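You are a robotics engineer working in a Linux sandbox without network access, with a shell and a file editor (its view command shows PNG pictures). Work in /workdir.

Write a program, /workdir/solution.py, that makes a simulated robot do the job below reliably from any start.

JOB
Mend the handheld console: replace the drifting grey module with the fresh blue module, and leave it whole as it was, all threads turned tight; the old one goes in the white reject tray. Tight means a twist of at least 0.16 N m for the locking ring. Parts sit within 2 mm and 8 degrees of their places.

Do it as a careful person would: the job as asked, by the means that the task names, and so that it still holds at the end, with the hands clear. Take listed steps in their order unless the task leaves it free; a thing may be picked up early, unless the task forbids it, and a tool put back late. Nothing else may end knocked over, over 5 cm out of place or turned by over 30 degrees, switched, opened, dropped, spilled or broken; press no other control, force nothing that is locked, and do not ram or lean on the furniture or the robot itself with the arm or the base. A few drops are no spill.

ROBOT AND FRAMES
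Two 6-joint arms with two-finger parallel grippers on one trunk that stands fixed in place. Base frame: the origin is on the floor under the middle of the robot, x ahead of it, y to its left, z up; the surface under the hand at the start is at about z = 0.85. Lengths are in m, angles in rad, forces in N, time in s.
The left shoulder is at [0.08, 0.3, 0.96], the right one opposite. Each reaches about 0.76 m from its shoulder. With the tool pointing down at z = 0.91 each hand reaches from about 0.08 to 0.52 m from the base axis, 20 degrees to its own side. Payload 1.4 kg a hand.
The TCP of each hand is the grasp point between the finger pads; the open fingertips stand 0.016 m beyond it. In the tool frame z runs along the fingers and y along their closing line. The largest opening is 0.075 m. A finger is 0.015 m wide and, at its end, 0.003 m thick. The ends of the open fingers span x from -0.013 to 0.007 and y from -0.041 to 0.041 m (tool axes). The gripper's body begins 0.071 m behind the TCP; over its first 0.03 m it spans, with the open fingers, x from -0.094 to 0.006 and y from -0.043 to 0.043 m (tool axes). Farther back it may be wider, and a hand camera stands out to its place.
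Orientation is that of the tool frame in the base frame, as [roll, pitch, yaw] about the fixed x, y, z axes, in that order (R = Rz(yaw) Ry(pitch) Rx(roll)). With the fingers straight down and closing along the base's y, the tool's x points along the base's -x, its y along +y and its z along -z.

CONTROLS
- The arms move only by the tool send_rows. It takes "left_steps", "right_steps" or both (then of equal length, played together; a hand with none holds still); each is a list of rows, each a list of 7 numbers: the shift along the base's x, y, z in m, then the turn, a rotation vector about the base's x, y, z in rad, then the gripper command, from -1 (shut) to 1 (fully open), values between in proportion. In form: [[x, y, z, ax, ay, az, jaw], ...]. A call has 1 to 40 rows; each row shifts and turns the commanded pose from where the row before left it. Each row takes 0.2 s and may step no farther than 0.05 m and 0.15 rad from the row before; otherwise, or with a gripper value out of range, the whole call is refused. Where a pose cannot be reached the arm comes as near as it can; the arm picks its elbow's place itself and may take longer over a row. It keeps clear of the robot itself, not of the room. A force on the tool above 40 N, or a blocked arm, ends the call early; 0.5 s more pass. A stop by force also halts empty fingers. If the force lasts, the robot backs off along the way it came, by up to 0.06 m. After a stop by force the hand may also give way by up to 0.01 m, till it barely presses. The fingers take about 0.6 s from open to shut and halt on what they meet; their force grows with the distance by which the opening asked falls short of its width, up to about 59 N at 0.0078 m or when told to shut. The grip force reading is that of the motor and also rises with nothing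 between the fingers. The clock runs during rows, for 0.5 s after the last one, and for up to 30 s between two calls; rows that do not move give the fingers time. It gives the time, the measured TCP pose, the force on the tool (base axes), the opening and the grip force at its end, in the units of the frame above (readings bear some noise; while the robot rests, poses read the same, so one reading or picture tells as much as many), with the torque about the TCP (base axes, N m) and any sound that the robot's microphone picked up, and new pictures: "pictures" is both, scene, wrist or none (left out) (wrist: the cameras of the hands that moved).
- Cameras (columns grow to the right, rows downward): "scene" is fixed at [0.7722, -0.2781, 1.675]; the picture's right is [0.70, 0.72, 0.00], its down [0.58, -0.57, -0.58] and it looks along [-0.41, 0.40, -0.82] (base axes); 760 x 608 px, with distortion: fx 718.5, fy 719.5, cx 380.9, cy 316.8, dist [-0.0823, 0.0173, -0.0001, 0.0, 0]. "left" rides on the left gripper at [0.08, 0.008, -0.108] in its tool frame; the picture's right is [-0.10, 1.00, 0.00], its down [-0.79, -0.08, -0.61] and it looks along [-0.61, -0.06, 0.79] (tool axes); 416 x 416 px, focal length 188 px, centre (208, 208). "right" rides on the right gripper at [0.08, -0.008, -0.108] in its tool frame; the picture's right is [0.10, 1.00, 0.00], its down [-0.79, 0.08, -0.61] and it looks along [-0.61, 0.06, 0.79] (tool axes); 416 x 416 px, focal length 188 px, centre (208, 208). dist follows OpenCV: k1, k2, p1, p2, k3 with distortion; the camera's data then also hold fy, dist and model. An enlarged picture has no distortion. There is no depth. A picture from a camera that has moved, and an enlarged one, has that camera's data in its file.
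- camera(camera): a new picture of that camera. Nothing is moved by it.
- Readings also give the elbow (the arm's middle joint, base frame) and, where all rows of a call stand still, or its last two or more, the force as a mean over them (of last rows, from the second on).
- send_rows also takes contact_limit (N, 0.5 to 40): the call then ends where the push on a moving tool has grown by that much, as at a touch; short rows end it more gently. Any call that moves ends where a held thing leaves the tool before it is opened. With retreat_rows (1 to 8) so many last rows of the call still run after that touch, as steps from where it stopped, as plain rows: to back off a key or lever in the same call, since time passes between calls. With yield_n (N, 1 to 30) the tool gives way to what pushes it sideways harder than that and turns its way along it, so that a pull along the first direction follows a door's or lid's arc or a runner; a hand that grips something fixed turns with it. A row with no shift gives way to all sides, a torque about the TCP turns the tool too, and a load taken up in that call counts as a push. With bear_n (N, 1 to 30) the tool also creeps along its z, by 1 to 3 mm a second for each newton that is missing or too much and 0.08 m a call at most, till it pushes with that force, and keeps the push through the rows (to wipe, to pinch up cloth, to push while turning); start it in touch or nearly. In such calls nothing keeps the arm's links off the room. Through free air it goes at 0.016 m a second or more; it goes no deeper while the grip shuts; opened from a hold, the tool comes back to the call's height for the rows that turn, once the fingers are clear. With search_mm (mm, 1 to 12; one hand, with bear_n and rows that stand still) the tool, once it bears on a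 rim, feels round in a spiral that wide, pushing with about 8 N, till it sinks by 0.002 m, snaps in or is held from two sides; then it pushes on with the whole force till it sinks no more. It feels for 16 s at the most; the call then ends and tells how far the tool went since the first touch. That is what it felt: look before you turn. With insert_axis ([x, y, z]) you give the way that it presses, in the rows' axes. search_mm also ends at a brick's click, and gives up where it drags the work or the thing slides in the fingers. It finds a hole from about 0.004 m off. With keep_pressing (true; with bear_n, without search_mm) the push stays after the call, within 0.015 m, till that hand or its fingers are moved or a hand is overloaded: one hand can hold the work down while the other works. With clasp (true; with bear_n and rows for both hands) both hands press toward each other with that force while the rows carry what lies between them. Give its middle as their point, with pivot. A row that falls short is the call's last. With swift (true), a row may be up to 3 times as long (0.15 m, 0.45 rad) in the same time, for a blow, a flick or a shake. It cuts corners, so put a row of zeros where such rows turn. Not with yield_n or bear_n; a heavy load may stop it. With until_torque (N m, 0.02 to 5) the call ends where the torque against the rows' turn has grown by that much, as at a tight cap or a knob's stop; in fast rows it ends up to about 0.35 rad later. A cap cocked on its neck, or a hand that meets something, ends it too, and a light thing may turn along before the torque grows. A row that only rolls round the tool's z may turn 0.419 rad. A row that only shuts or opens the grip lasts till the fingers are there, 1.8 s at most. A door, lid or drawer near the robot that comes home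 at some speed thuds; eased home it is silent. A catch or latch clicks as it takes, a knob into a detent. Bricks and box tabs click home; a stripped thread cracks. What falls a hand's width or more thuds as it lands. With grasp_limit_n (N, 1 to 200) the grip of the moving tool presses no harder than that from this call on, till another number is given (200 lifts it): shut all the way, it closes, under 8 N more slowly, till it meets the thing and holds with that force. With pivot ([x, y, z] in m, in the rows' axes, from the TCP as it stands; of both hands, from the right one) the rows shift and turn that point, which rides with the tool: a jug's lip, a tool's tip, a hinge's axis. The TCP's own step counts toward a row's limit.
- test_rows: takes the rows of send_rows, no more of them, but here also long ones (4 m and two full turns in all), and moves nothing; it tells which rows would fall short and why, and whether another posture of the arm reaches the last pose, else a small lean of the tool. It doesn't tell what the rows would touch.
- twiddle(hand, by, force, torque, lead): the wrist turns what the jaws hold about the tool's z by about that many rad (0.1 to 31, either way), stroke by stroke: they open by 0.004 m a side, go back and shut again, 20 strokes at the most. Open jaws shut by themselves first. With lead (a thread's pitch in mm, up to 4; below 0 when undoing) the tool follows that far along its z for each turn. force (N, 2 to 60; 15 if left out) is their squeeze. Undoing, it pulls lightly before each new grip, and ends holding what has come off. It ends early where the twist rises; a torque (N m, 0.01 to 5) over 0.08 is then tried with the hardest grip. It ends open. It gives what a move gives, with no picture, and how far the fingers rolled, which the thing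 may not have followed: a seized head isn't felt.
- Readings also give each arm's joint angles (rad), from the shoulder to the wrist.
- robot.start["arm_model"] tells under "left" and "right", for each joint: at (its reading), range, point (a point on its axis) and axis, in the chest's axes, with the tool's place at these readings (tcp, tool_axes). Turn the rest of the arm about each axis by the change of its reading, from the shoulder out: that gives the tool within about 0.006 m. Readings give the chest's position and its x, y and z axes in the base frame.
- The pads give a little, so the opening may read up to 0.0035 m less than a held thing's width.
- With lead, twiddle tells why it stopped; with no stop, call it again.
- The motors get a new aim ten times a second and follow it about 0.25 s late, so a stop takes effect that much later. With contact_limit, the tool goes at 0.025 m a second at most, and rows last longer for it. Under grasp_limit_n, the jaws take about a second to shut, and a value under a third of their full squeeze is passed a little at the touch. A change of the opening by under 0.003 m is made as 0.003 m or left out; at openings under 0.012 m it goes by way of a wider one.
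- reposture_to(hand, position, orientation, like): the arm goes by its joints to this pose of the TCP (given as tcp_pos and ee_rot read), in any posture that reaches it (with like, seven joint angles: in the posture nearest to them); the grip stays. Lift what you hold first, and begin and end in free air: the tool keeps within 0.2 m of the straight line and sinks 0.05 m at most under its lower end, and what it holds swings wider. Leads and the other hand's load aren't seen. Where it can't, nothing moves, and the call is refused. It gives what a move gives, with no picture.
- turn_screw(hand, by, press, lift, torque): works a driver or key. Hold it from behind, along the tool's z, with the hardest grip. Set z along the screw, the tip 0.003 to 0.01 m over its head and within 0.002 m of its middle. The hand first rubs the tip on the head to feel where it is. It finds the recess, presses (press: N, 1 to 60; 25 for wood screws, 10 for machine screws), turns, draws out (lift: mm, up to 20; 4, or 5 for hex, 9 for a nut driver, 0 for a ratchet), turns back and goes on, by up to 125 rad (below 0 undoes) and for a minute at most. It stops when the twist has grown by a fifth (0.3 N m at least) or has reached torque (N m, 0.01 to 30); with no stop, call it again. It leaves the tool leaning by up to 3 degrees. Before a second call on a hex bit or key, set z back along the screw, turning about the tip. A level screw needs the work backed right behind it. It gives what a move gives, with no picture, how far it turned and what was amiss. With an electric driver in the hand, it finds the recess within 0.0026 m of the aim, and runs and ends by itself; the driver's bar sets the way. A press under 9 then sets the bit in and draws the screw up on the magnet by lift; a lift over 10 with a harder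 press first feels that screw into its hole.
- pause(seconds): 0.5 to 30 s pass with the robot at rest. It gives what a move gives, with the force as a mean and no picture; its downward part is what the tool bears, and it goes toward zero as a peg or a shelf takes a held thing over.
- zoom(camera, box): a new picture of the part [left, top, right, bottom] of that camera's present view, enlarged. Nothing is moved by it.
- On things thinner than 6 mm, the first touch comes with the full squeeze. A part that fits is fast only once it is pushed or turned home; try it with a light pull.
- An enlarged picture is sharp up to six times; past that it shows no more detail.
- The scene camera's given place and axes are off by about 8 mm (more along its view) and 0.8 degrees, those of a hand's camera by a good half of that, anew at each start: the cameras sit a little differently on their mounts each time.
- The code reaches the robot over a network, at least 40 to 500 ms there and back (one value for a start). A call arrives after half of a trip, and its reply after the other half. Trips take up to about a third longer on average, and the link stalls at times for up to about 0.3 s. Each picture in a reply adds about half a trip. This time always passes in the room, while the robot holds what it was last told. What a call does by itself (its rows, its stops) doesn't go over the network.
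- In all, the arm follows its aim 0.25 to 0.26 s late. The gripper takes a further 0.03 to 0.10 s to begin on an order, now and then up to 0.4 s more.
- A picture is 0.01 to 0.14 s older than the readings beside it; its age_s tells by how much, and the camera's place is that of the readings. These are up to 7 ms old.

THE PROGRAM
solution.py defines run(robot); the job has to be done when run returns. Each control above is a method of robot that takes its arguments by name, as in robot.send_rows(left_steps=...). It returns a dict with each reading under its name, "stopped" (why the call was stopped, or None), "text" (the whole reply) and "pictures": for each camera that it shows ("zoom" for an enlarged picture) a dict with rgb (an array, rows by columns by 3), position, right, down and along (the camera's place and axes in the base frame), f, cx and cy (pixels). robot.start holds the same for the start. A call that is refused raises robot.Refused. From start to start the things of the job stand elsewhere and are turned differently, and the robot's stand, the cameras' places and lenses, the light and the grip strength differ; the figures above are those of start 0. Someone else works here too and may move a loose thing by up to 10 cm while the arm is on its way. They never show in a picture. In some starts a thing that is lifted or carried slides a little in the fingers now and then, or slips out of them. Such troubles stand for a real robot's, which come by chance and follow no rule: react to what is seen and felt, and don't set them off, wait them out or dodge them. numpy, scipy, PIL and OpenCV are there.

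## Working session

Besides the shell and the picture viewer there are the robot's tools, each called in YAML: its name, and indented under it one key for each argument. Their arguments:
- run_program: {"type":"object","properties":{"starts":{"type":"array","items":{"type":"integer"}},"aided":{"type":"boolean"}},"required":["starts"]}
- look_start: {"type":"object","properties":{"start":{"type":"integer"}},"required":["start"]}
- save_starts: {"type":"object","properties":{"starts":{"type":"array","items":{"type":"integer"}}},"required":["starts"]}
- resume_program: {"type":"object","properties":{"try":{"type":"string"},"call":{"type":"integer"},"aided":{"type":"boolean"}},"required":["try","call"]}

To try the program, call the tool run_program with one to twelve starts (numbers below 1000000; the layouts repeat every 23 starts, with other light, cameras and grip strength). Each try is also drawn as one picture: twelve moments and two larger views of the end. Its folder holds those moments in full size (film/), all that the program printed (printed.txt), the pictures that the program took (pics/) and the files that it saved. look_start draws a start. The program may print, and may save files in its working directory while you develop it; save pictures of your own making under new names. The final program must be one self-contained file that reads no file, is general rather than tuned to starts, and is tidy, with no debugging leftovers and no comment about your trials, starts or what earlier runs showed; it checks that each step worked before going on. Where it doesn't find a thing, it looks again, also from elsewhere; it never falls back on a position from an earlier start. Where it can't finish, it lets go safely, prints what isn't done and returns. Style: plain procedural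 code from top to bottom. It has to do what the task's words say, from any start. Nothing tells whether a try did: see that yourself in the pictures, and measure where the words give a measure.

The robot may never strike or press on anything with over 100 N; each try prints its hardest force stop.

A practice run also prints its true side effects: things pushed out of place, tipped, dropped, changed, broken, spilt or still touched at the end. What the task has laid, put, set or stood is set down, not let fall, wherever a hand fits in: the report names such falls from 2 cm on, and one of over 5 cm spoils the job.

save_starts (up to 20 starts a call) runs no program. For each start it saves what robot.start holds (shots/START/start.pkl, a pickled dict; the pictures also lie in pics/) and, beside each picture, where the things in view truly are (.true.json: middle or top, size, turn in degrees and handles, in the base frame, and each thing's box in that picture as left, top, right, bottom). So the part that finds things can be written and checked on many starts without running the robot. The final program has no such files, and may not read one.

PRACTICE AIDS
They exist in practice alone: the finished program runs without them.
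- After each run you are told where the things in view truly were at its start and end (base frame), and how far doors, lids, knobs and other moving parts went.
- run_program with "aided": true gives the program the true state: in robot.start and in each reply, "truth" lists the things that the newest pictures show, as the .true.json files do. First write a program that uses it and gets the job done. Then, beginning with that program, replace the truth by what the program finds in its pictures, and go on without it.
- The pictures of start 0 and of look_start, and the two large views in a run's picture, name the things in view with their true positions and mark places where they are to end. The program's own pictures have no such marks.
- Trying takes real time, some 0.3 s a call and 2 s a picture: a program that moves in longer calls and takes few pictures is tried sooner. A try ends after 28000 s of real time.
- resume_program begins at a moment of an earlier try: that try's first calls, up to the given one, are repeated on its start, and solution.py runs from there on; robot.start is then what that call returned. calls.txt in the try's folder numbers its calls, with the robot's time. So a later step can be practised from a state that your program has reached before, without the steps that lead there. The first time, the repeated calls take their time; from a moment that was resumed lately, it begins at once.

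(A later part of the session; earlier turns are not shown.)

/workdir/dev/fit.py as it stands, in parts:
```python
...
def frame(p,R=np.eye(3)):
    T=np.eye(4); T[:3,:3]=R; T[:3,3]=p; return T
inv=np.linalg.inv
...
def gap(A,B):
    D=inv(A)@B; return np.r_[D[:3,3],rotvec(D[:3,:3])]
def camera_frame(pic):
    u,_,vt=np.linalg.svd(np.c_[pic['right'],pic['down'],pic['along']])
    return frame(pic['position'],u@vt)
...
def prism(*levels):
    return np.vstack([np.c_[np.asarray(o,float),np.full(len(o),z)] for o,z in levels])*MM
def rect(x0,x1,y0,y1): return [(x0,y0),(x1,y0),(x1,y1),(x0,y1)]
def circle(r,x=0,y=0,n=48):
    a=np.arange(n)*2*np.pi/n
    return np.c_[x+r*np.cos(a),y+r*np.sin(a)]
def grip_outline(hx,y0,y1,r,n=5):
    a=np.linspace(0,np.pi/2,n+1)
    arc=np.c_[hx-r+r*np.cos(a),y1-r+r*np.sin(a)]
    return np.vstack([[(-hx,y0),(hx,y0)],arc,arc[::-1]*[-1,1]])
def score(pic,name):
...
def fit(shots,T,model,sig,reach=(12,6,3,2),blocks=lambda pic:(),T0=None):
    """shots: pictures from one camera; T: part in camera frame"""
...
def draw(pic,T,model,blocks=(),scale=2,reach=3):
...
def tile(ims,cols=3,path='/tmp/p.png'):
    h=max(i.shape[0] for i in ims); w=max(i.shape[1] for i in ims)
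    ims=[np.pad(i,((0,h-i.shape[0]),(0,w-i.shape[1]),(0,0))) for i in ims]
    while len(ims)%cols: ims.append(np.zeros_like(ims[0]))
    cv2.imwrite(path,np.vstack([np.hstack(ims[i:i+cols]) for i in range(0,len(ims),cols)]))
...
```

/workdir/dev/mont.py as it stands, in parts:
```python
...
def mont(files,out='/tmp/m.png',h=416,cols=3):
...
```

```bash
cd /workdir; ls; ls dev runs; cat dev/base0.py
```

```text
dev
pics
runs
shots
solution.py
start0
dev:
a1.py
base0.py
e1.py
e2.py
fit.py
kin.py
mont.py
plot.py
tab.py
vis0.py

runs:
002_start1
003_start0
004_start0
006_start0
007_start0
008_start0
009_start0
010_start0
011_start0
012_start0
013_start0
014_start0
014_start16
014_start23
014_start5
import numpy as np, pickle, os
from scipy.spatial.transform import Rotation as Rot
np.set_printoptions(precision=4,suppress=True,linewidth=160)
S={'jaw':{'left':1.0,'right':1.0},'play':{'left':np.zeros(6),'right':np.zeros(6)},'cmd':{}}
LOG=[]
IDX=[0,1,3,4,5,6]
K=np.array([80,80,80,10,10,10.])
W=np.array([.003,.012,.012,.008,.008,.005])
def Rof(r,h): return Rot.from_euler('xyz',r[h+'_ee_rot']).as_matrix()
def rv(R): return Rot.from_matrix(R).as_rotvec()
def rm(v): return Rot.from_rotvec(v).as_matrix()
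def down(yaw=0.0): return Rot.from_euler('z',yaw).as_matrix()@np.diag([-1.,1,-1])
def jawof(w): return float(np.clip(w/0.075*2-1,-1,1))
def fk(h,q):
    m=S['AM'][h]; R=np.eye(3); t=np.zeros(3); A=[];P=[]
    for i,qi in zip(IDX,q):
        a=np.array(m['axis'][i]); a=a/np.linalg.norm(a); p=np.array(m['point'][i])
        A.append(R@a); P.append(R@p+t)
        Ri=rm(a*(qi-m['at'][i])); t=t+R@(p-Ri@p); R=R@Ri
    u,s,vt=np.linalg.svd(np.array(m['tool_axes']).T)
    p=R@np.array(m['tcp'])+t
    J=np.array([np.r_[np.cross(a,p-o),a] for a,o in zip(A,P)]).T
    return p+S['CH'],R@u@vt,J
def ik(h,p,R,q):
    q=np.array(q,float)
    for i in range(30):
        pp,RR,J=fk(h,q); e=np.r_[p-pp,rv(R@RR.T)]
        if np.abs(e).max()<1e-6: break
        d=np.linalg.solve(J.T@J+1e-6*np.eye(6),J.T@e); q+=d/max(1,np.abs(d).max()/0.3)
    return q
def qof(r,h): return ik(h,np.array(r[h+'_tcp_pos']),Rof(r,h),np.array(r[h+'_joint angles'])[IDX])
def show(r,h,tag=''):
    e=Rot.from_matrix(Rof(r,h)@down().T).as_rotvec(degrees=True)
    print(tag,h[0],'t=%.1f'%r['clock'],'p',np.array(r[h+'_tcp_pos']),'e',e.round(2),'F',r.get(h+'_mean force',r[h+'_ft_force']),'T',r[h+'_ft_torque'],'w',r[h+'_gripper_width'],'g',r[h+'_finger_force'])
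    known=('clock','left_','right_','chest','left joints','right joints')
    for l in r['text'].split('\n'):
        if not l.startswith(known): print('     >>',l)
def keep(r,tag):
    LOG.append((tag,{k:v for k,v in r.items()}))
    return r
def rows(robot,h,steps,tag='',**kw):
    q0=qof(S['r'],h); p,R=S['cmd'][h]; qc0=ik(h,p,R,q0)
    r=robot.send_rows(**{h+'_steps':[[float(v) for v in s] for s in steps]},**kw)
    for s in steps: p=p+s[:3]; R=rm(s[3:6])@R
    if r['stopped'] or 'out of reach' in r['text'] or 'bear_n' in kw: p,R=np.array(r[h+'_tcp_pos']),Rof(r,h)
    S['cmd'][h]=(p,R); q=qof(r,h)
    S['play'][h]=np.where(np.abs(q-q0)>0.002,np.sign(q-q0)*W,np.clip(S['play'][h]+ik(h,p,R,q)-qc0-(q-q0),-W,W))
    r['cmd']=dict(S['cmd'])
    S['r']=r; S['jaw'][h]=steps[-1][6]; show(r,h,tag); keep(r,tag)
    return r
def shift(robot,h,d,v=(0,0,0),jaw=None,step=0.03,still=1,tag='',**kw):
    d=np.array(d,float); v=np.array(v,float)
    if jaw is None: jaw=S['jaw'][h]
    n=int(max(1,np.ceil(np.linalg.norm(d)/step-1e-9),np.ceil(np.linalg.norm(v)/0.14)))
    return rows(robot,h,[np.r_[d/n,v/n,jaw]]*n+[np.r_[np.zeros(6),jaw]]*still,tag,**kw)
def jstep(robot,h,dq,**kw):
    p,R=S['cmd'][h]; qc=ik(h,p,R,qof(S['r'],h))
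    p2,R2,_=fk(h,qc+dq)
    return shift(robot,h,p2-p,rv(R2@R.T),**kw)
def goto(robot,h,p,R=None,it=2,**kw):
    if R is None: R=Rof(S['r'],h)
    for i in range(it):
        q=qof(S['r'],h); qt=ik(h,np.array(p),R,q); e=qt-q
        if qt[3]>1.5: print('   j4',qt[3])
        r=jstep(robot,h,e+np.where(np.abs(e)>0.0007,0.6*(np.sign(e)*W-S["play"][h]),0),**kw)
    return r
def push(robot,h,F,**kw):
    p,R,J=fk(h,qof(S['r'],h)); F=np.array(F,float)
    return jstep(robot,h,J.T@np.r_[F,np.cross(R[:,2]*0.016,F)]/K,step=0.005,still=2,**kw)
def grip(robot,h,w,n=2,tag='grip',**kw):
    return rows(robot,h,[np.r_[np.zeros(6),jawof(w)]]*n,tag,**kw)
def zoom(robot,cam,c,half,tag='zoom'):
    r=robot.zoom(camera=cam,box=[int(c[0]-half),int(c[1]-half),int(c[0]+half),int(c[1]+half)])
    r['of']=cam
    return keep(r,tag)
def proj(pic,P):
    d=np.array(P)-pic['position']
    return np.array([pic['cx']+pic['f']*d@pic['right']/(d@pic['along']),pic['cy']+pic['f']*d@pic['down']/(d@pic['along'])])
def truth(r,name):
    for t in r.get('truth',[]):
        if t['name']==name and 'centre' in t: return t
def tr(r,names=('module','cap','ring','cover','console')):
    for t in r.get('truth',[]):
        if any(n in t['name'] for n in names) and 'joystick' not in t['name'] and 'new' not in t['name']: print('   T',t['name'],t['centre'],t['yaw'],t['tilt'],t['foot_top_z'])
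def begin(robot):
    S['r']=robot.start; keep(robot.start,'start')
    st=robot.start if 'arm_model' in robot.start else pickle.load(open('/workdir/shots/0/start.pkl','rb'))
    S['AM']=st['arm_model']; S['CH']=np.array(st['chest position'])
    for h in ('left','right'):
        S['jaw'][h]=jawof(robot.start[h+'_gripper_width']) if robot.start[h+'_finger_force']<3 else -1.0
        S['cmd'][h]=(np.array(robot.start[h+'_tcp_pos']),Rof(robot.start,h))
def dump():
    pickle.dump(LOG,open('log.pkl','wb'))
def holdR(az,lean,roll=0):
    return rm([0,0,az])@rm([0,-lean,0])@down(roll)
def twid(robot,h,**kw):
    r=robot.twiddle(hand=h,**kw); S['r']=r; S['cmd'][h]=(np.array(r[h+'_tcp_pos']),Rof(r,h)); S['jaw'][h]=jawof(r[h+'_gripper_width']) if r[h+'_finger_force']<3 else -1
    show(r,h,'twiddle'); return keep(r,'twiddle')
def cam(robot,c): return keep(robot.camera(camera=c),'cam')
```

```bash
cd /workdir; cat dev/e2.py; cat dev/fit.py; cat dev/vis0.py; cat dev/mont.py; cat dev/kin.py
```

```text
def run(robot):
    begin(robot)
    rng=np.random.default_rng(int(robot.start['pictures']['scene']['position'][0]*1e4)%1000+1000)
    con=np.array(truth(robot.start,'console grip cover')['centre'])
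    for h in ('left','right'):
        c=con if h=='left' else con+[0,-0.182,0]
        home=np.array(robot.start[h+'_tcp_pos'])+[0,0,0.05]
        goto(robot,h,home,down(),it=1)
        n=0
        for yaw in ([0,0.5,1.0,1.5,1.5,1.0,0.5,0,-0.5,-1,-1.5,-1.9,-0.7] if h=='left' else [0,-0.7,-1.4]):
            for tries in range(200):
                Rt=rm(rng.normal(0,0.12,3)*[1,1,0])@down(yaw)
                pt=c+[0,0,0.062]+rng.uniform(-1,1,3)*[0.025,0.025,0.012]
                q=ik(h,pt,Rt,qof(S['r'],h))
                if q[3]<1.46 and abs(q[5])<2.0: break
            else: continue
            r=goto(robot,h,pt,Rt,it=1,jaw=1,pictures='wrist')
            u=proj(r['pictures'][h],c+[0,0,0.008])
            zoom(robot,h,np.clip(u,75,341),75)
        yaw=1.5 if h=='left' else -1.5
        goto(robot,h,c+[-0.005,0.012*np.sign(yaw),0.05],down(yaw),it=2)
        for w in (0.075,0.05,0.025,0.0):
            r=grip(robot,h,w,pictures='wrist')
            for s in ((-1,1) if w>0.03 else (0,)):
                zoom(robot,h,(208+s*w*680,205),35)
        grip(robot,h,0.075)
        goto(robot,h,home,down(),it=1)
    dump()
import numpy as np, cv2
from scipy.ndimage import map_coordinates
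from scipy.spatial.transform import Rotation as Rot
MM=0.001
def rotmat(v): return Rot.from_rotvec(v).as_matrix()
def rotvec(R): return Rot.from_matrix(R).as_rotvec()
def frame(p,R=np.eye(3)):
    T=np.eye(4); T[:3,:3]=R; T[:3,3]=p; return T
inv=np.linalg.inv
def apply(T,P): return np.asarray(P)@T[:3,:3].T+T[:3,3]
def nudge(T,d): return T@frame(d[:3],rotmat(d[3:]))
def gap(A,B):
    D=inv(A)@B; return np.r_[D[:3,3],rotvec(D[:3,:3])]
def camera_frame(pic):
    u,_,vt=np.linalg.svd(np.c_[pic['right'],pic['down'],pic['along']])
    return frame(pic['position'],u@vt)
def pixels(pic,P):
    return P[...,:2]/np.maximum(P[...,2:],0.01)*pic['f']+[pic['cx'],pic['cy']]
def prism(*levels):
    return np.vstack([np.c_[np.asarray(o,float),np.full(len(o),z)] for o,z in levels])*MM
def rect(x0,x1,y0,y1): return [(x0,y0),(x1,y0),(x1,y1),(x0,y1)]
def circle(r,x=0,y=0,n=48):
    a=np.arange(n)*2*np.pi/n
    return np.c_[x+r*np.cos(a),y+r*np.sin(a)]
def grip_outline(hx,y0,y1,r,n=5):
    a=np.linspace(0,np.pi/2,n+1)
    arc=np.c_[hx-r+r*np.cos(a),y1-r+r*np.sin(a)]
    return np.vstack([[(-hx,y0),(hx,y0)],arc,arc[::-1]*[-1,1]])
def score(pic,name):
    key='_'+name
    if key not in pic:
        a=cv2.GaussianBlur(pic['rgb'].astype(np.float32),(0,0),0.7)
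        r,g,b=a[...,0],a[...,1],a[...,2]
        s=r+g+b+40
        pic[key]={'orange':lambda:(r-b)/s*2.5,'green':lambda:(2*g-r-b)/s*2.5,'blue':lambda:(b-r)/s*2.5,
          'gold':lambda:(r+g-2*b)/s*1.5,'dark':lambda:-s/500,'white':lambda:b/150,'light':lambda:s/500}[name]()
    return pic[key]
def outline(pic,P):
    u=pixels(pic,P).astype(np.float32)
    i=cv2.convexHull(u,returnPoints=False)[:,0]
    return i,u[i].astype(float)
def inside(poly,u,margin):
    e=np.roll(poly,-1,0)-poly; L=np.linalg.norm(e,axis=1); ok=L>1e-6
    n=np.c_[e[ok,1],-e[ok,0]]/L[ok,None]
    return (((u[:,None]-poly[ok])*n).sum(-1)<margin).all(1)
def edges(pic,T,model,reach,blocks=(),gap_px=5):
    """returns list of (k,i,j,t,u_meas,n,strength)"""
    H,Wd=pic['rgb'].shape[:2]
    outl=[outline(pic,apply(T,s['v'])) for s in model]
    out=[]
    for k,s in enumerate(model):
        if not s.get('c'): continue
        idx,poly=outl[k]
        e=np.roll(poly,-1,0)-poly; L=np.linalg.norm(e,axis=1); cum=np.r_[0,np.cumsum(L)]
        if cum[-1]<8: continue
        at=np.arange(gap_px/2,cum[-1],max(gap_px,cum[-1]/600))
        m=np.searchsorted(cum,at,'right')-1; t=(at-cum[m])/L[m]
        u=poly[m]+e[m]*t[:,None]; n=np.c_[e[m,1],-e[m,0]]/L[m,None]
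        i,j=idx[m],np.roll(idx,-1)[m]
        ok=(u[:,0]>3)&(u[:,0]<Wd-3)&(u[:,1]>3)&(u[:,1]<H-3)
        if 'use' in s: ok&=s['use'](s['v'][i]*(1-t[:,None])+s['v'][j]*t[:,None])
        for o in s.get('hid',()): ok&=~inside(outl[o][1],u,2.0)
        for b in blocks: ok&=~inside(b,u,3.0)
        if not ok.any(): continue
        u,n,i,j,t=u[ok],n[ok],i[ok],j[ok],t[ok]
        d=np.arange(-np.ceil(reach)-2,np.ceil(reach)+2.01,0.5)
        tang=np.c_[-n[:,1],n[:,0]]
        pts=u[:,None,None]+d[None,:,None,None]*n[:,None,None]+np.array([-1.5,0,1.5])[None,None,:,None]*tang[:,None,None]
        prof=map_coordinates(score(pic,s['c']),[pts[...,1]-0.5,pts[...,0]-0.5],order=1,mode='nearest').mean(2)
        g=(prof[:,:-4]-prof[:,4:])*s.get('s',1); dd=d[2:-2]
        peak=(g[:,1:-1]>=g[:,:-2])&(g[:,1:-1]>g[:,2:])
        val=np.where(peak,np.minimum(g[:,1:-1],0.35)*np.exp(-0.7*(dd[1:-1]/reach)**2),0)
        b=val.argmax(1)+1; r=np.arange(len(b))
        g0,g1,g2=g[r,b-1],g[r,b],g[r,b+1]
        off=dd[b]+0.25*(g0-g2)/np.minimum(g0-2*g1+g2,-1e-9)
        st=np.where(val.max(1)>0,g1,0)
        out.append((k,i,j,t,u+np.clip(off,-reach-1,reach+1)[:,None]*n,n,st))
    return out
def fit(shots,T,model,sig,reach=(12,6,3,2),blocks=lambda pic:(),T0=None):
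    """shots: pictures from one camera; T: part in camera frame"""
    T0=T if T0 is None else T0
    for rc in reach:
        rowsP,rowsU,rowsN,rowsS,rowsF=[],[],[],[],[]
        for pic in shots:
            for k,i,j,t,u,n,st in edges(pic,T,model,rc,blocks(pic)):
                v=model[k]['v']
                rowsP.append(v[i]*(1-t[:,None])+v[j]*t[:,None]); rowsU.append((u-[pic['cx'],pic['cy']])/pic['f']); rowsN.append(n); rowsS.append(st); rowsF.append(np.full(len(t),pic['f']))
        if not rowsP: return T,0,None
        P,U,N,St,F=map(np.concatenate,(rowsP,rowsU,rowsN,rowsS,rowsF))
        good=np.clip((St-0.03)/0.08,0,1)
        for it in range(4):
            Q=apply(T,P); x=Q[:,:2]/Q[:,2:]
            res=((U-x)*N).sum(1)*F
            a=(np.c_[N,-(x*N).sum(1)]*(F/Q[:,2])[:,None])@T[:3,:3]
            J=np.c_[a,np.cross(P,a)]
            c=max(rc*(0.7 if it<2 else 0.35),0.8)
            w=good/(1+(res/c)**2)**2/(c*2)**2
            A=(J*w[:,None]).T@J; Pr=np.diag(1/np.asarray(sig)**2)
            T=nudge(T,np.linalg.solve(A+Pr,J.T@(w*res)+Pr@gap(T,T0)))
    q=np.mean((good>0.3)&(np.abs(res)<1.5))
    return T,q,A
def draw(pic,T,model,blocks=(),scale=2,reach=3):
    im=cv2.resize(pic['rgb'][:,:,::-1],None,fx=scale,fy=scale,interpolation=cv2.INTER_CUBIC)
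    for b in blocks: cv2.polylines(im,[np.round(b*scale*16-8).astype(np.int32)],True,(255,255,0),1,cv2.LINE_AA,4)
    for k,i,j,t,u,n,st in edges(pic,T,model,reach,blocks):
        v=model[k]['v']; m=pixels(pic,apply(T,v[i]*(1-t[:,None])+v[j]*t[:,None]))
        for a,b,s in zip(m,u,st):
            ok=s>0.05 and np.linalg.norm(a-b)<1.5
            cv2.circle(im,tuple(np.round(a*scale*16-8).astype(int).tolist()),16,(0,255,0) if ok else (255,0,255),-1,cv2.LINE_AA,4)
    return im
def tile(ims,cols=3,path='/tmp/p.png'):
    h=max(i.shape[0] for i in ims); w=max(i.shape[1] for i in ims)
    ims=[np.pad(i,((0,h-i.shape[0]),(0,w-i.shape[1]),(0,0))) for i in ims]
    while len(ims)%cols: ims.append(np.zeros_like(ims[0]))
    cv2.imwrite(path,np.vstack([np.hstack(ims[i:i+cols]) for i in range(0,len(ims),cols)]))
def bundle(views,make,par,free,rounds=(3,2,2),pose_sig=None):
    """views: list of dict(shots,T,blocks). refine shape parameters"""
    from scipy.optimize import least_squares
    par=dict(par)
    for rc in rounds:
        model=make(par); E=[]
        for v in views:
            mm=v.get('make',make)(par)
            v['T'],v['q'],_=fit(v['shots'],v['T'],mm,[.01]*3+[.2]*3,reach=(rc,rc),blocks=v.get('blocks',lambda p:()))
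            E.append([(pic,edges(pic,v['T'],mm,rc,v.get('blocks',lambda p:())(pic))) for pic in v['shots']])
        def resv(vi,T,par):
            mm=views[vi].get('make',make)(par); o=[]
            for pic,ee in E[vi]:
                for k,i,j,t,u,n,st in ee:
                    vv=mm[k]['v']; m=pixels(pic,apply(T,vv[i]*(1-t[:,None])+vv[j]*t[:,None]))
                    o.append(((u-m)*n).sum(1)*np.clip((st-0.03)/0.08,0,1))
            return np.concatenate(o)
        for it in range(3):
            A=np.eye(len(free))*0.5; b=np.zeros(len(free)); keep=[]; allr=[]
            for vi,v in enumerate(views):
                r=resv(vi,v['T'],par); w=1/(1+(r/1.0)**2)**2; allr.append(r[r!=0])
                Jp=np.array([(resv(vi,nudge(v['T'],np.eye(6)[i]*1e-6),par)-r)/1e-6 for i in range(6)]).T
                Js=np.array([(resv(vi,v['T'],{**par,k:par[k]+1e-3})-r)/1e-3 for k in free]).T
                App=(Jp*w[:,None]).T@Jp+np.diag(1/np.array(v.get('sig',[.01]*3+[.2]*3))**2); Aps=(Jp*w[:,None]).T@Js; bp=Jp.T@(w*r)
                A+=(Js*w[:,None]).T@Js-Aps.T@np.linalg.solve(App,Aps); b+=Js.T@(w*r)-Aps.T@np.linalg.solve(App,bp)
                keep.append((App,Aps,bp))
            ds=-np.linalg.solve(A,b)
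            for k,d in zip(free,ds): par[k]+=d
            for v,(App,Aps,bp) in zip(views,keep): v['T']=nudge(v['T'],-np.linalg.solve(App,bp+Aps@ds))
        r=np.concatenate(allr); print('rc',rc,'median|r|',np.median(np.abs(r)).round(3),'q',np.round([v['q'] for v in views],2))
    sd=np.sqrt(np.diag(np.linalg.inv(A)))
    print({k:(round(par[k],2),round(float(s),2)) for k,s in zip(free,sd)}.__repr__().replace('np.float64',''))
    return par
import numpy as np, cv2, pickle, glob
from scipy.spatial.transform import Rotation as Rot
np.set_printoptions(precision=4,suppress=True,linewidth=170)
def log(n): return pickle.load(open(glob.glob(f'/workdir/runs/{n:03d}_*/log.pkl')[0],'rb'))
def loadpic(path):
    import json
    p=json.load(open(path[:-4]+'.json')); p={k:(np.array(v) if isinstance(v,list) else v) for k,v in p.items()}
    p['rgb']=cv2.imread(path)[:,:,::-1].copy(); return p
def project(pic,P):
    d=np.asarray(P)-pic['position']; z=d@pic['along']
    return np.stack([pic['cx']+pic['f']*(d@pic['right'])/z,pic['cy']+pic['f']*(d@pic['down'])/z],-1)
def rectify(pic,c,z,hx,hy,res=1e-4,grid=0.01,yaw=0):
    xs=np.arange(-hx,hx,res); ys=np.arange(-hy,hy,res)
    X,Y=np.meshgrid(xs,-ys); cs,sn=np.cos(yaw),np.sin(yaw)
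    u=project(pic,np.stack([c[0]+cs*X-sn*Y,c[1]+sn*X+cs*Y,np.full_like(X,z)],-1)).astype(np.float32)-0.5
    im=cv2.remap(pic['rgb'],u[...,0],u[...,1],cv2.INTER_CUBIC)[:,:,::-1].copy()
    for x in np.arange(-20,21)*grid:
        for y in np.arange(-20,21)*grid:
            cv2.drawMarker(im,(int(round((x+hx)/res)),int(round((hy-y)/res))),(255,0,0) if x or y else (0,0,255),cv2.MARKER_CROSS,7)
    return im
import sys
from PIL import Image, ImageDraw
def mont(files,out='/tmp/m.png',h=416,cols=3):
    ims=[Image.open(f).convert('RGB') for f in files]
    ims=[i.resize((int(i.width*h/i.height),h),Image.LANCZOS) for i in ims]
    rows=[ims[i:i+cols] for i in range(0,len(ims),cols)]
    W=Image.new('RGB',(max(sum(i.width for i in r) for r in rows),h*len(rows)))
    k=0
    for y,r in enumerate(rows):
        x=0
        for i in r:
            W.paste(i,(x,y*h)); ImageDraw.Draw(W).text((x+3,y*h+3),files[k].split('/')[-1][:-4],fill=(0,255,0)); x+=i.width; k+=1
    W.save(out)
if __name__=='__main__':
    import glob
    run=glob.glob(f'/workdir/runs/{int(sys.argv[1]):03d}_*')[0]
    h=int(sys.argv[2]); cols=int(sys.argv[3])
    fs=[]
    for a in sys.argv[4:]:
        fs+=sorted(glob.glob(f'{run}/pics/{a}*.png'))
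    mont(fs,h=h,cols=cols)
import numpy as np, pickle
from scipy.spatial.transform import Rotation as Rot
from scipy.optimize import least_squares
np.set_printoptions(precision=4,suppress=True,linewidth=170)
st=pickle.load(open('/workdir/shots/0/start.pkl','rb'))
AM=st['arm_model']; CH=np.array(st['chest position'])
IDX=[0,1,3,4,5,6]
def fk(h,q,pts=False):
    m=AM[h]; R=np.eye(3); t=np.zeros(3); P=[]
    for i,qi in zip(IDX,q):
        a=np.array(m['axis'][i]); a=a/np.linalg.norm(a); p=np.array(m['point'][i])
        P.append(R@p+t+CH)
        Ri=Rot.from_rotvec(a*(qi-m['at'][i])).as_matrix()
        t=t+R@(p-Ri@p); R=R@Ri
    A=np.array(m['tool_axes']).T
    u,s,vt=np.linalg.svd(A); A=u@vt
    if pts: return R@np.array(m['tcp'])+t+CH,R@A,P
    return R@np.array(m['tcp'])+t+CH,R@A
def ik(h,p,R,q0=None):
    m=AM[h]; lo=np.array([m['range'][i][0] for i in IDX]); hi=np.array([m['range'][i][1] for i in IDX])
    if q0 is None: q0=np.array([m['at'][i] for i in IDX])
    def f(q):
        pp,RR=fk(h,q)
        return np.r_[pp-p,0.2*Rot.from_matrix(RR@R.T).as_rotvec()]
    s=least_squares(f,q0,bounds=(lo,hi))
    return s.x,np.linalg.norm(s.fun)
def down(yaw=0.0): return Rot.from_euler('z',yaw).as_matrix()@np.diag([-1.,1,-1])
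if __name__=='__main__':
    print(fk('left',[0.428, 0.766, 0.885, 1.478, 1.573, 0.421]))
    for p in ([0.432,0.111],[0.482,0.211],[0.482,0.111],[0.482,0.061],[0.432,0.061],[0.559,0.213],[0.33,-0.135]):
      for z in (0.885,0.95):
        out=''
        for yaw in range(-180,180,15):
            q,e=ik('left',np.r_[p,z],down(np.radians(yaw)))
            out+=' %4d:%s'%(yaw,'%.2f'%q[3] if e<3e-4 else '-%2.0f-'%(e*1000)) if -150<=yaw<=105 else ''
        print(p,z,out)
def jac(h,q):
    p,R=fk(h,q); J=np.zeros((6,6))
    for i in range(6):
        d=np.zeros(6); d[i]=1e-6
        p2,R2=fk(h,q+d)
        J[:3,i]=(p2-p)/1e-6; J[3:,i]=Rot.from_matrix(R2@R.T).as_rotvec()/1e-6
    return J
```

View /workdir/start0/pics/000_scene.png

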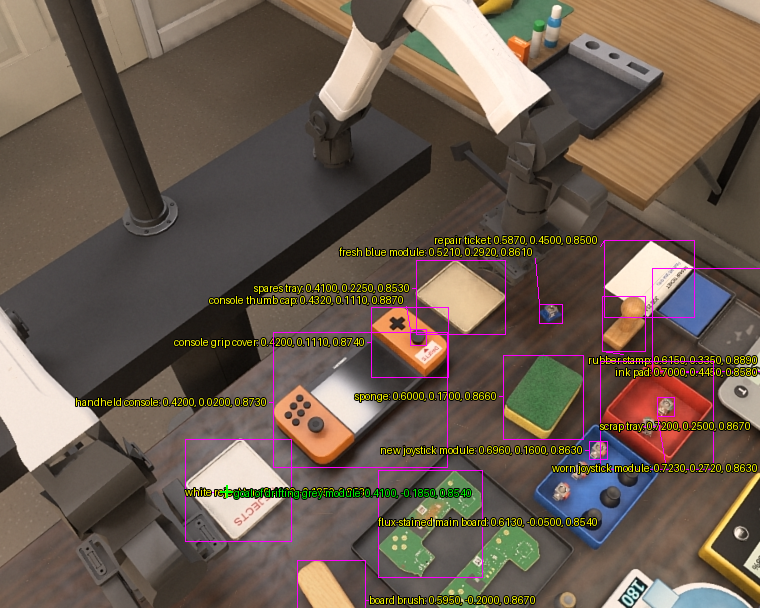

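```bash
cd /workdir; ls runs/014_start0/pics | grep png | tr '\n' ' '; python3 - <<'E'
import sys; sys.path.insert(0,'dev')
from mont import mont
import glob
fs=sorted(glob.glob('runs/014_start0/pics/*.png'))
mont(fs[3:23],h=300,cols=5)
E
```

```text
000_left.png 000_right.png 000_scene.png 002_left.png 003_zoom.png 004_left.png 006_zoom.png 007_left.png 008_zoom.png 009_left.png 010_zoom.png 011_left.png 013_zoom.png 014_left.png 015_zoom.png 016_left.png 017_zoom.png 018_left.png 020_zoom.png 021_left.png 022_zoom.png 023_left.png 024_zoom.png 025_left.png 027_zoom.png 028_left.png 029_zoom.png 030_left.png 032_zoom.png 036_left.png 037_zoom.png 038_zoom.png 039_left.png 040_zoom.png 041_zoom.png 042_left.png 043_zoom.png 044_left.png 046_zoom.png 051_right.png 052_zoom.png 053_right.png 055_zoom.png 056_right.png 057_zoom.png 061_right.png 062_zoom.png 063_zoom.png 064_right.png 065_zoom.png 066_zoom.png 067_right.png 068_zoom.png 069_right.png 071_zoom.png 
```

View /tmp/m.png

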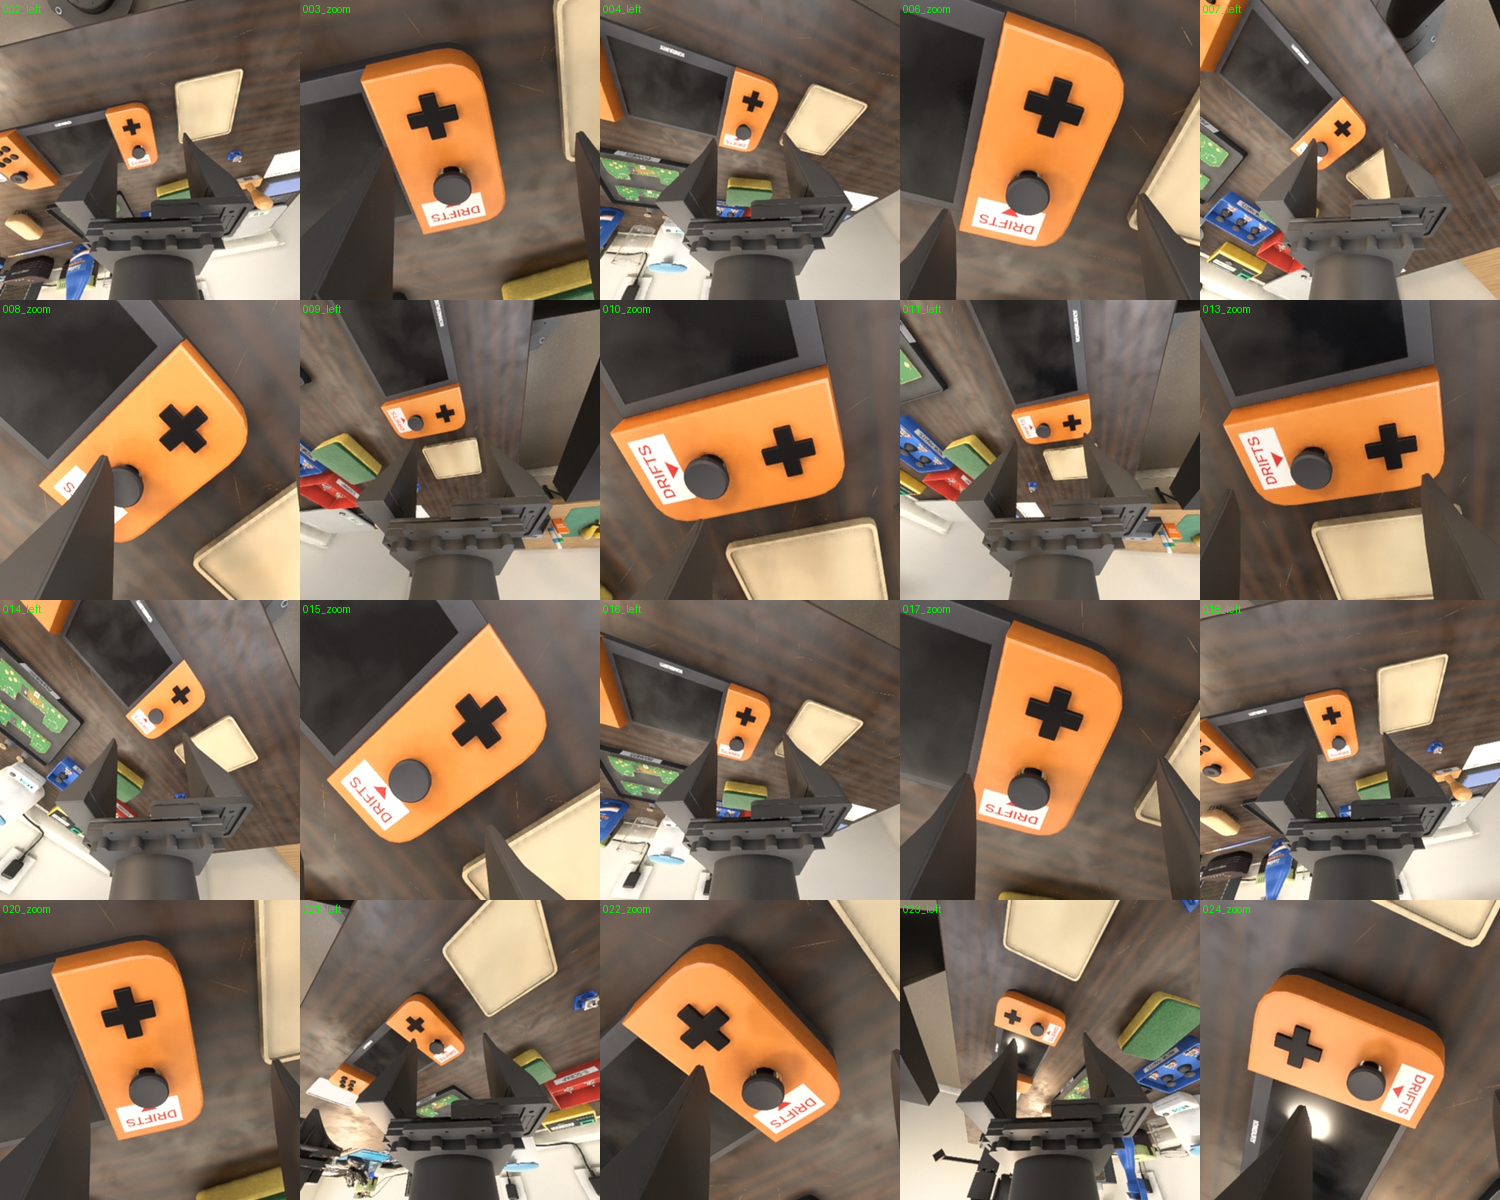

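```bash
cd /workdir; cat > dev/cal1.py <<'E'
import sys; sys.path.insert(0,'dev')
from fit import *
import pickle
np.set_printoptions(precision=4,suppress=True,linewidth=170)
P0=dict(hx=50,y0=-27,y1=27,r=18,zb=14,zt=32,ch=1.2,dx=-27,dy=0,dl=12,dw=4,dz=34,cx=12,cy=0,cr=10,cz0=41,cz1=45,cz2=46,cr2=9,lx0=24,lx1=42,ly0=-20,ly1=14)
def cover(p):
    o=grip_outline(p['hx'],p['y0'],p['y1'],p['r']); o2=grip_outline(p['hx']-p['ch'],p['y0']+p['ch'],p['y1']-p['ch'],p['r']-p['ch'])
    dx,dy,dl,dw=p['dx'],p['dy'],p['dl'],p['dw']
    a=rect(dx-dl,dx+dl,dy-dw,dy+dw); b=rect(dx-dw,dx+dw,dy-dl,dy+dl)
    c=circle(p['cr'],p['cx'],p['cy']); c2=circle(p['cr2'],p['cx'],p['cy'])
    return [dict(v=prism((o,p['zb']),(o,p['zt']-p['ch']),(o2,p['zt'])),c='orange',hid=[3]),
      dict(v=prism((a,p['zt']),(a,p['dz'])),c='orange',s=-1,hid=[2,3]),
      dict(v=prism((b,p['zt']),(b,p['dz'])),c='orange',s=-1,hid=[1,3]),
      dict(v=prism((c,p['cz0']),(c,p['cz1']),(c2,p['cz2'])),c='dark',hid=[5]),
      dict(v=prism((rect(p['lx0'],p['lx1'],p['ly0'],p['ly1']),p['zt'])),c='white',hid=[3]),
      dict(v=prism((circle(7,12,0),32),(circle(7,12,0),33)))]
def load(name):
    L=pickle.load(open(f'runs/{name}/log.pkl','rb')); V=[]; last=None
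    for tag,r in L[1:]:
        ps=r.get('pictures') or {}
        for h in ('left','right'):
            if h in ps: last=dict(h=h,r=r,full=ps[h],zooms=[]); V.append(last)
        if 'zoom' in ps: last['zooms'].append(ps['zoom'])
    return L[0][1],V
def blob(pic):
    m=(score(pic,'orange')>0.7).astype(np.uint8)
    n,lab,st,ce=cv2.connectedComponentsWithStats(m); k=1+st[1:,4].argmax(); return ce[k]
if __name__=='__main__':
    st,V=load('014_start0')
    W=frame([0.42,0.111,0.85])
    views=[];ims=[]
    for v in V[:13]:
        pic=v['zooms'][0]; T=inv(camera_frame(pic))@W
        T,q,A=fit([pic],T,cover(P0),[.01]*3+[.1]*3,reach=(30,20,12,6,3,2))
        print(q,gap(inv(camera_frame(pic))@W,T))
        views.append(dict(shots=[pic],T=T)); ims.append(draw(pic,T,cover(P0),scale=1))
    tile(ims[:12],4)
E
python3 dev/cal1.py
```

```text
0.6793893129770993 [ 0.0052 -0.0031  0.0005 -0.0007 -0.0388  0.0842]
0.7006369426751592 [ 0.008  -0.0044  0.0003 -0.0209 -0.0237  0.0866]
0.6120401337792643 [ 0.0066  0.0023  0.0005 -0.0094  0.0017  0.084 ]
0.686084142394822 [ 0.0085  0.0033  0.0029 -0.0085 -0.0218  0.085 ]
0.6938775510204082 [ 0.0077  0.0002  0.0026 -0.0174 -0.0289  0.0832]
0.6884735202492211 [ 0.0088 -0.0022  0.0026 -0.0071  0.0041  0.0832]
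0.6279863481228669 [ 0.0076 -0.0042  0.0014 -0.0176 -0.0339  0.0771]
0.7071428571428572 [ 0.0056 -0.0053  0.0004 -0.0015 -0.0362  0.0806]
0.6156462585034014 [ 0.005  -0.0055  0.0034 -0.0313 -0.0297  0.0875]
0.6618705035971223 [ 0.0031 -0.0068  0.0032 -0.0627 -0.03    0.0841]
0.6534090909090909 [-0.0039 -0.0041  0.0047  0.0421 -0.0305  0.0817]
0.6377708978328174 [-0.0046 -0.0032 -0.0001 -0.027  -0.0564  0.0698]
0.5124223602484472 [ 0.0033 -0.0068  0.0019  0.0086 -0.0068  0.0614]
```

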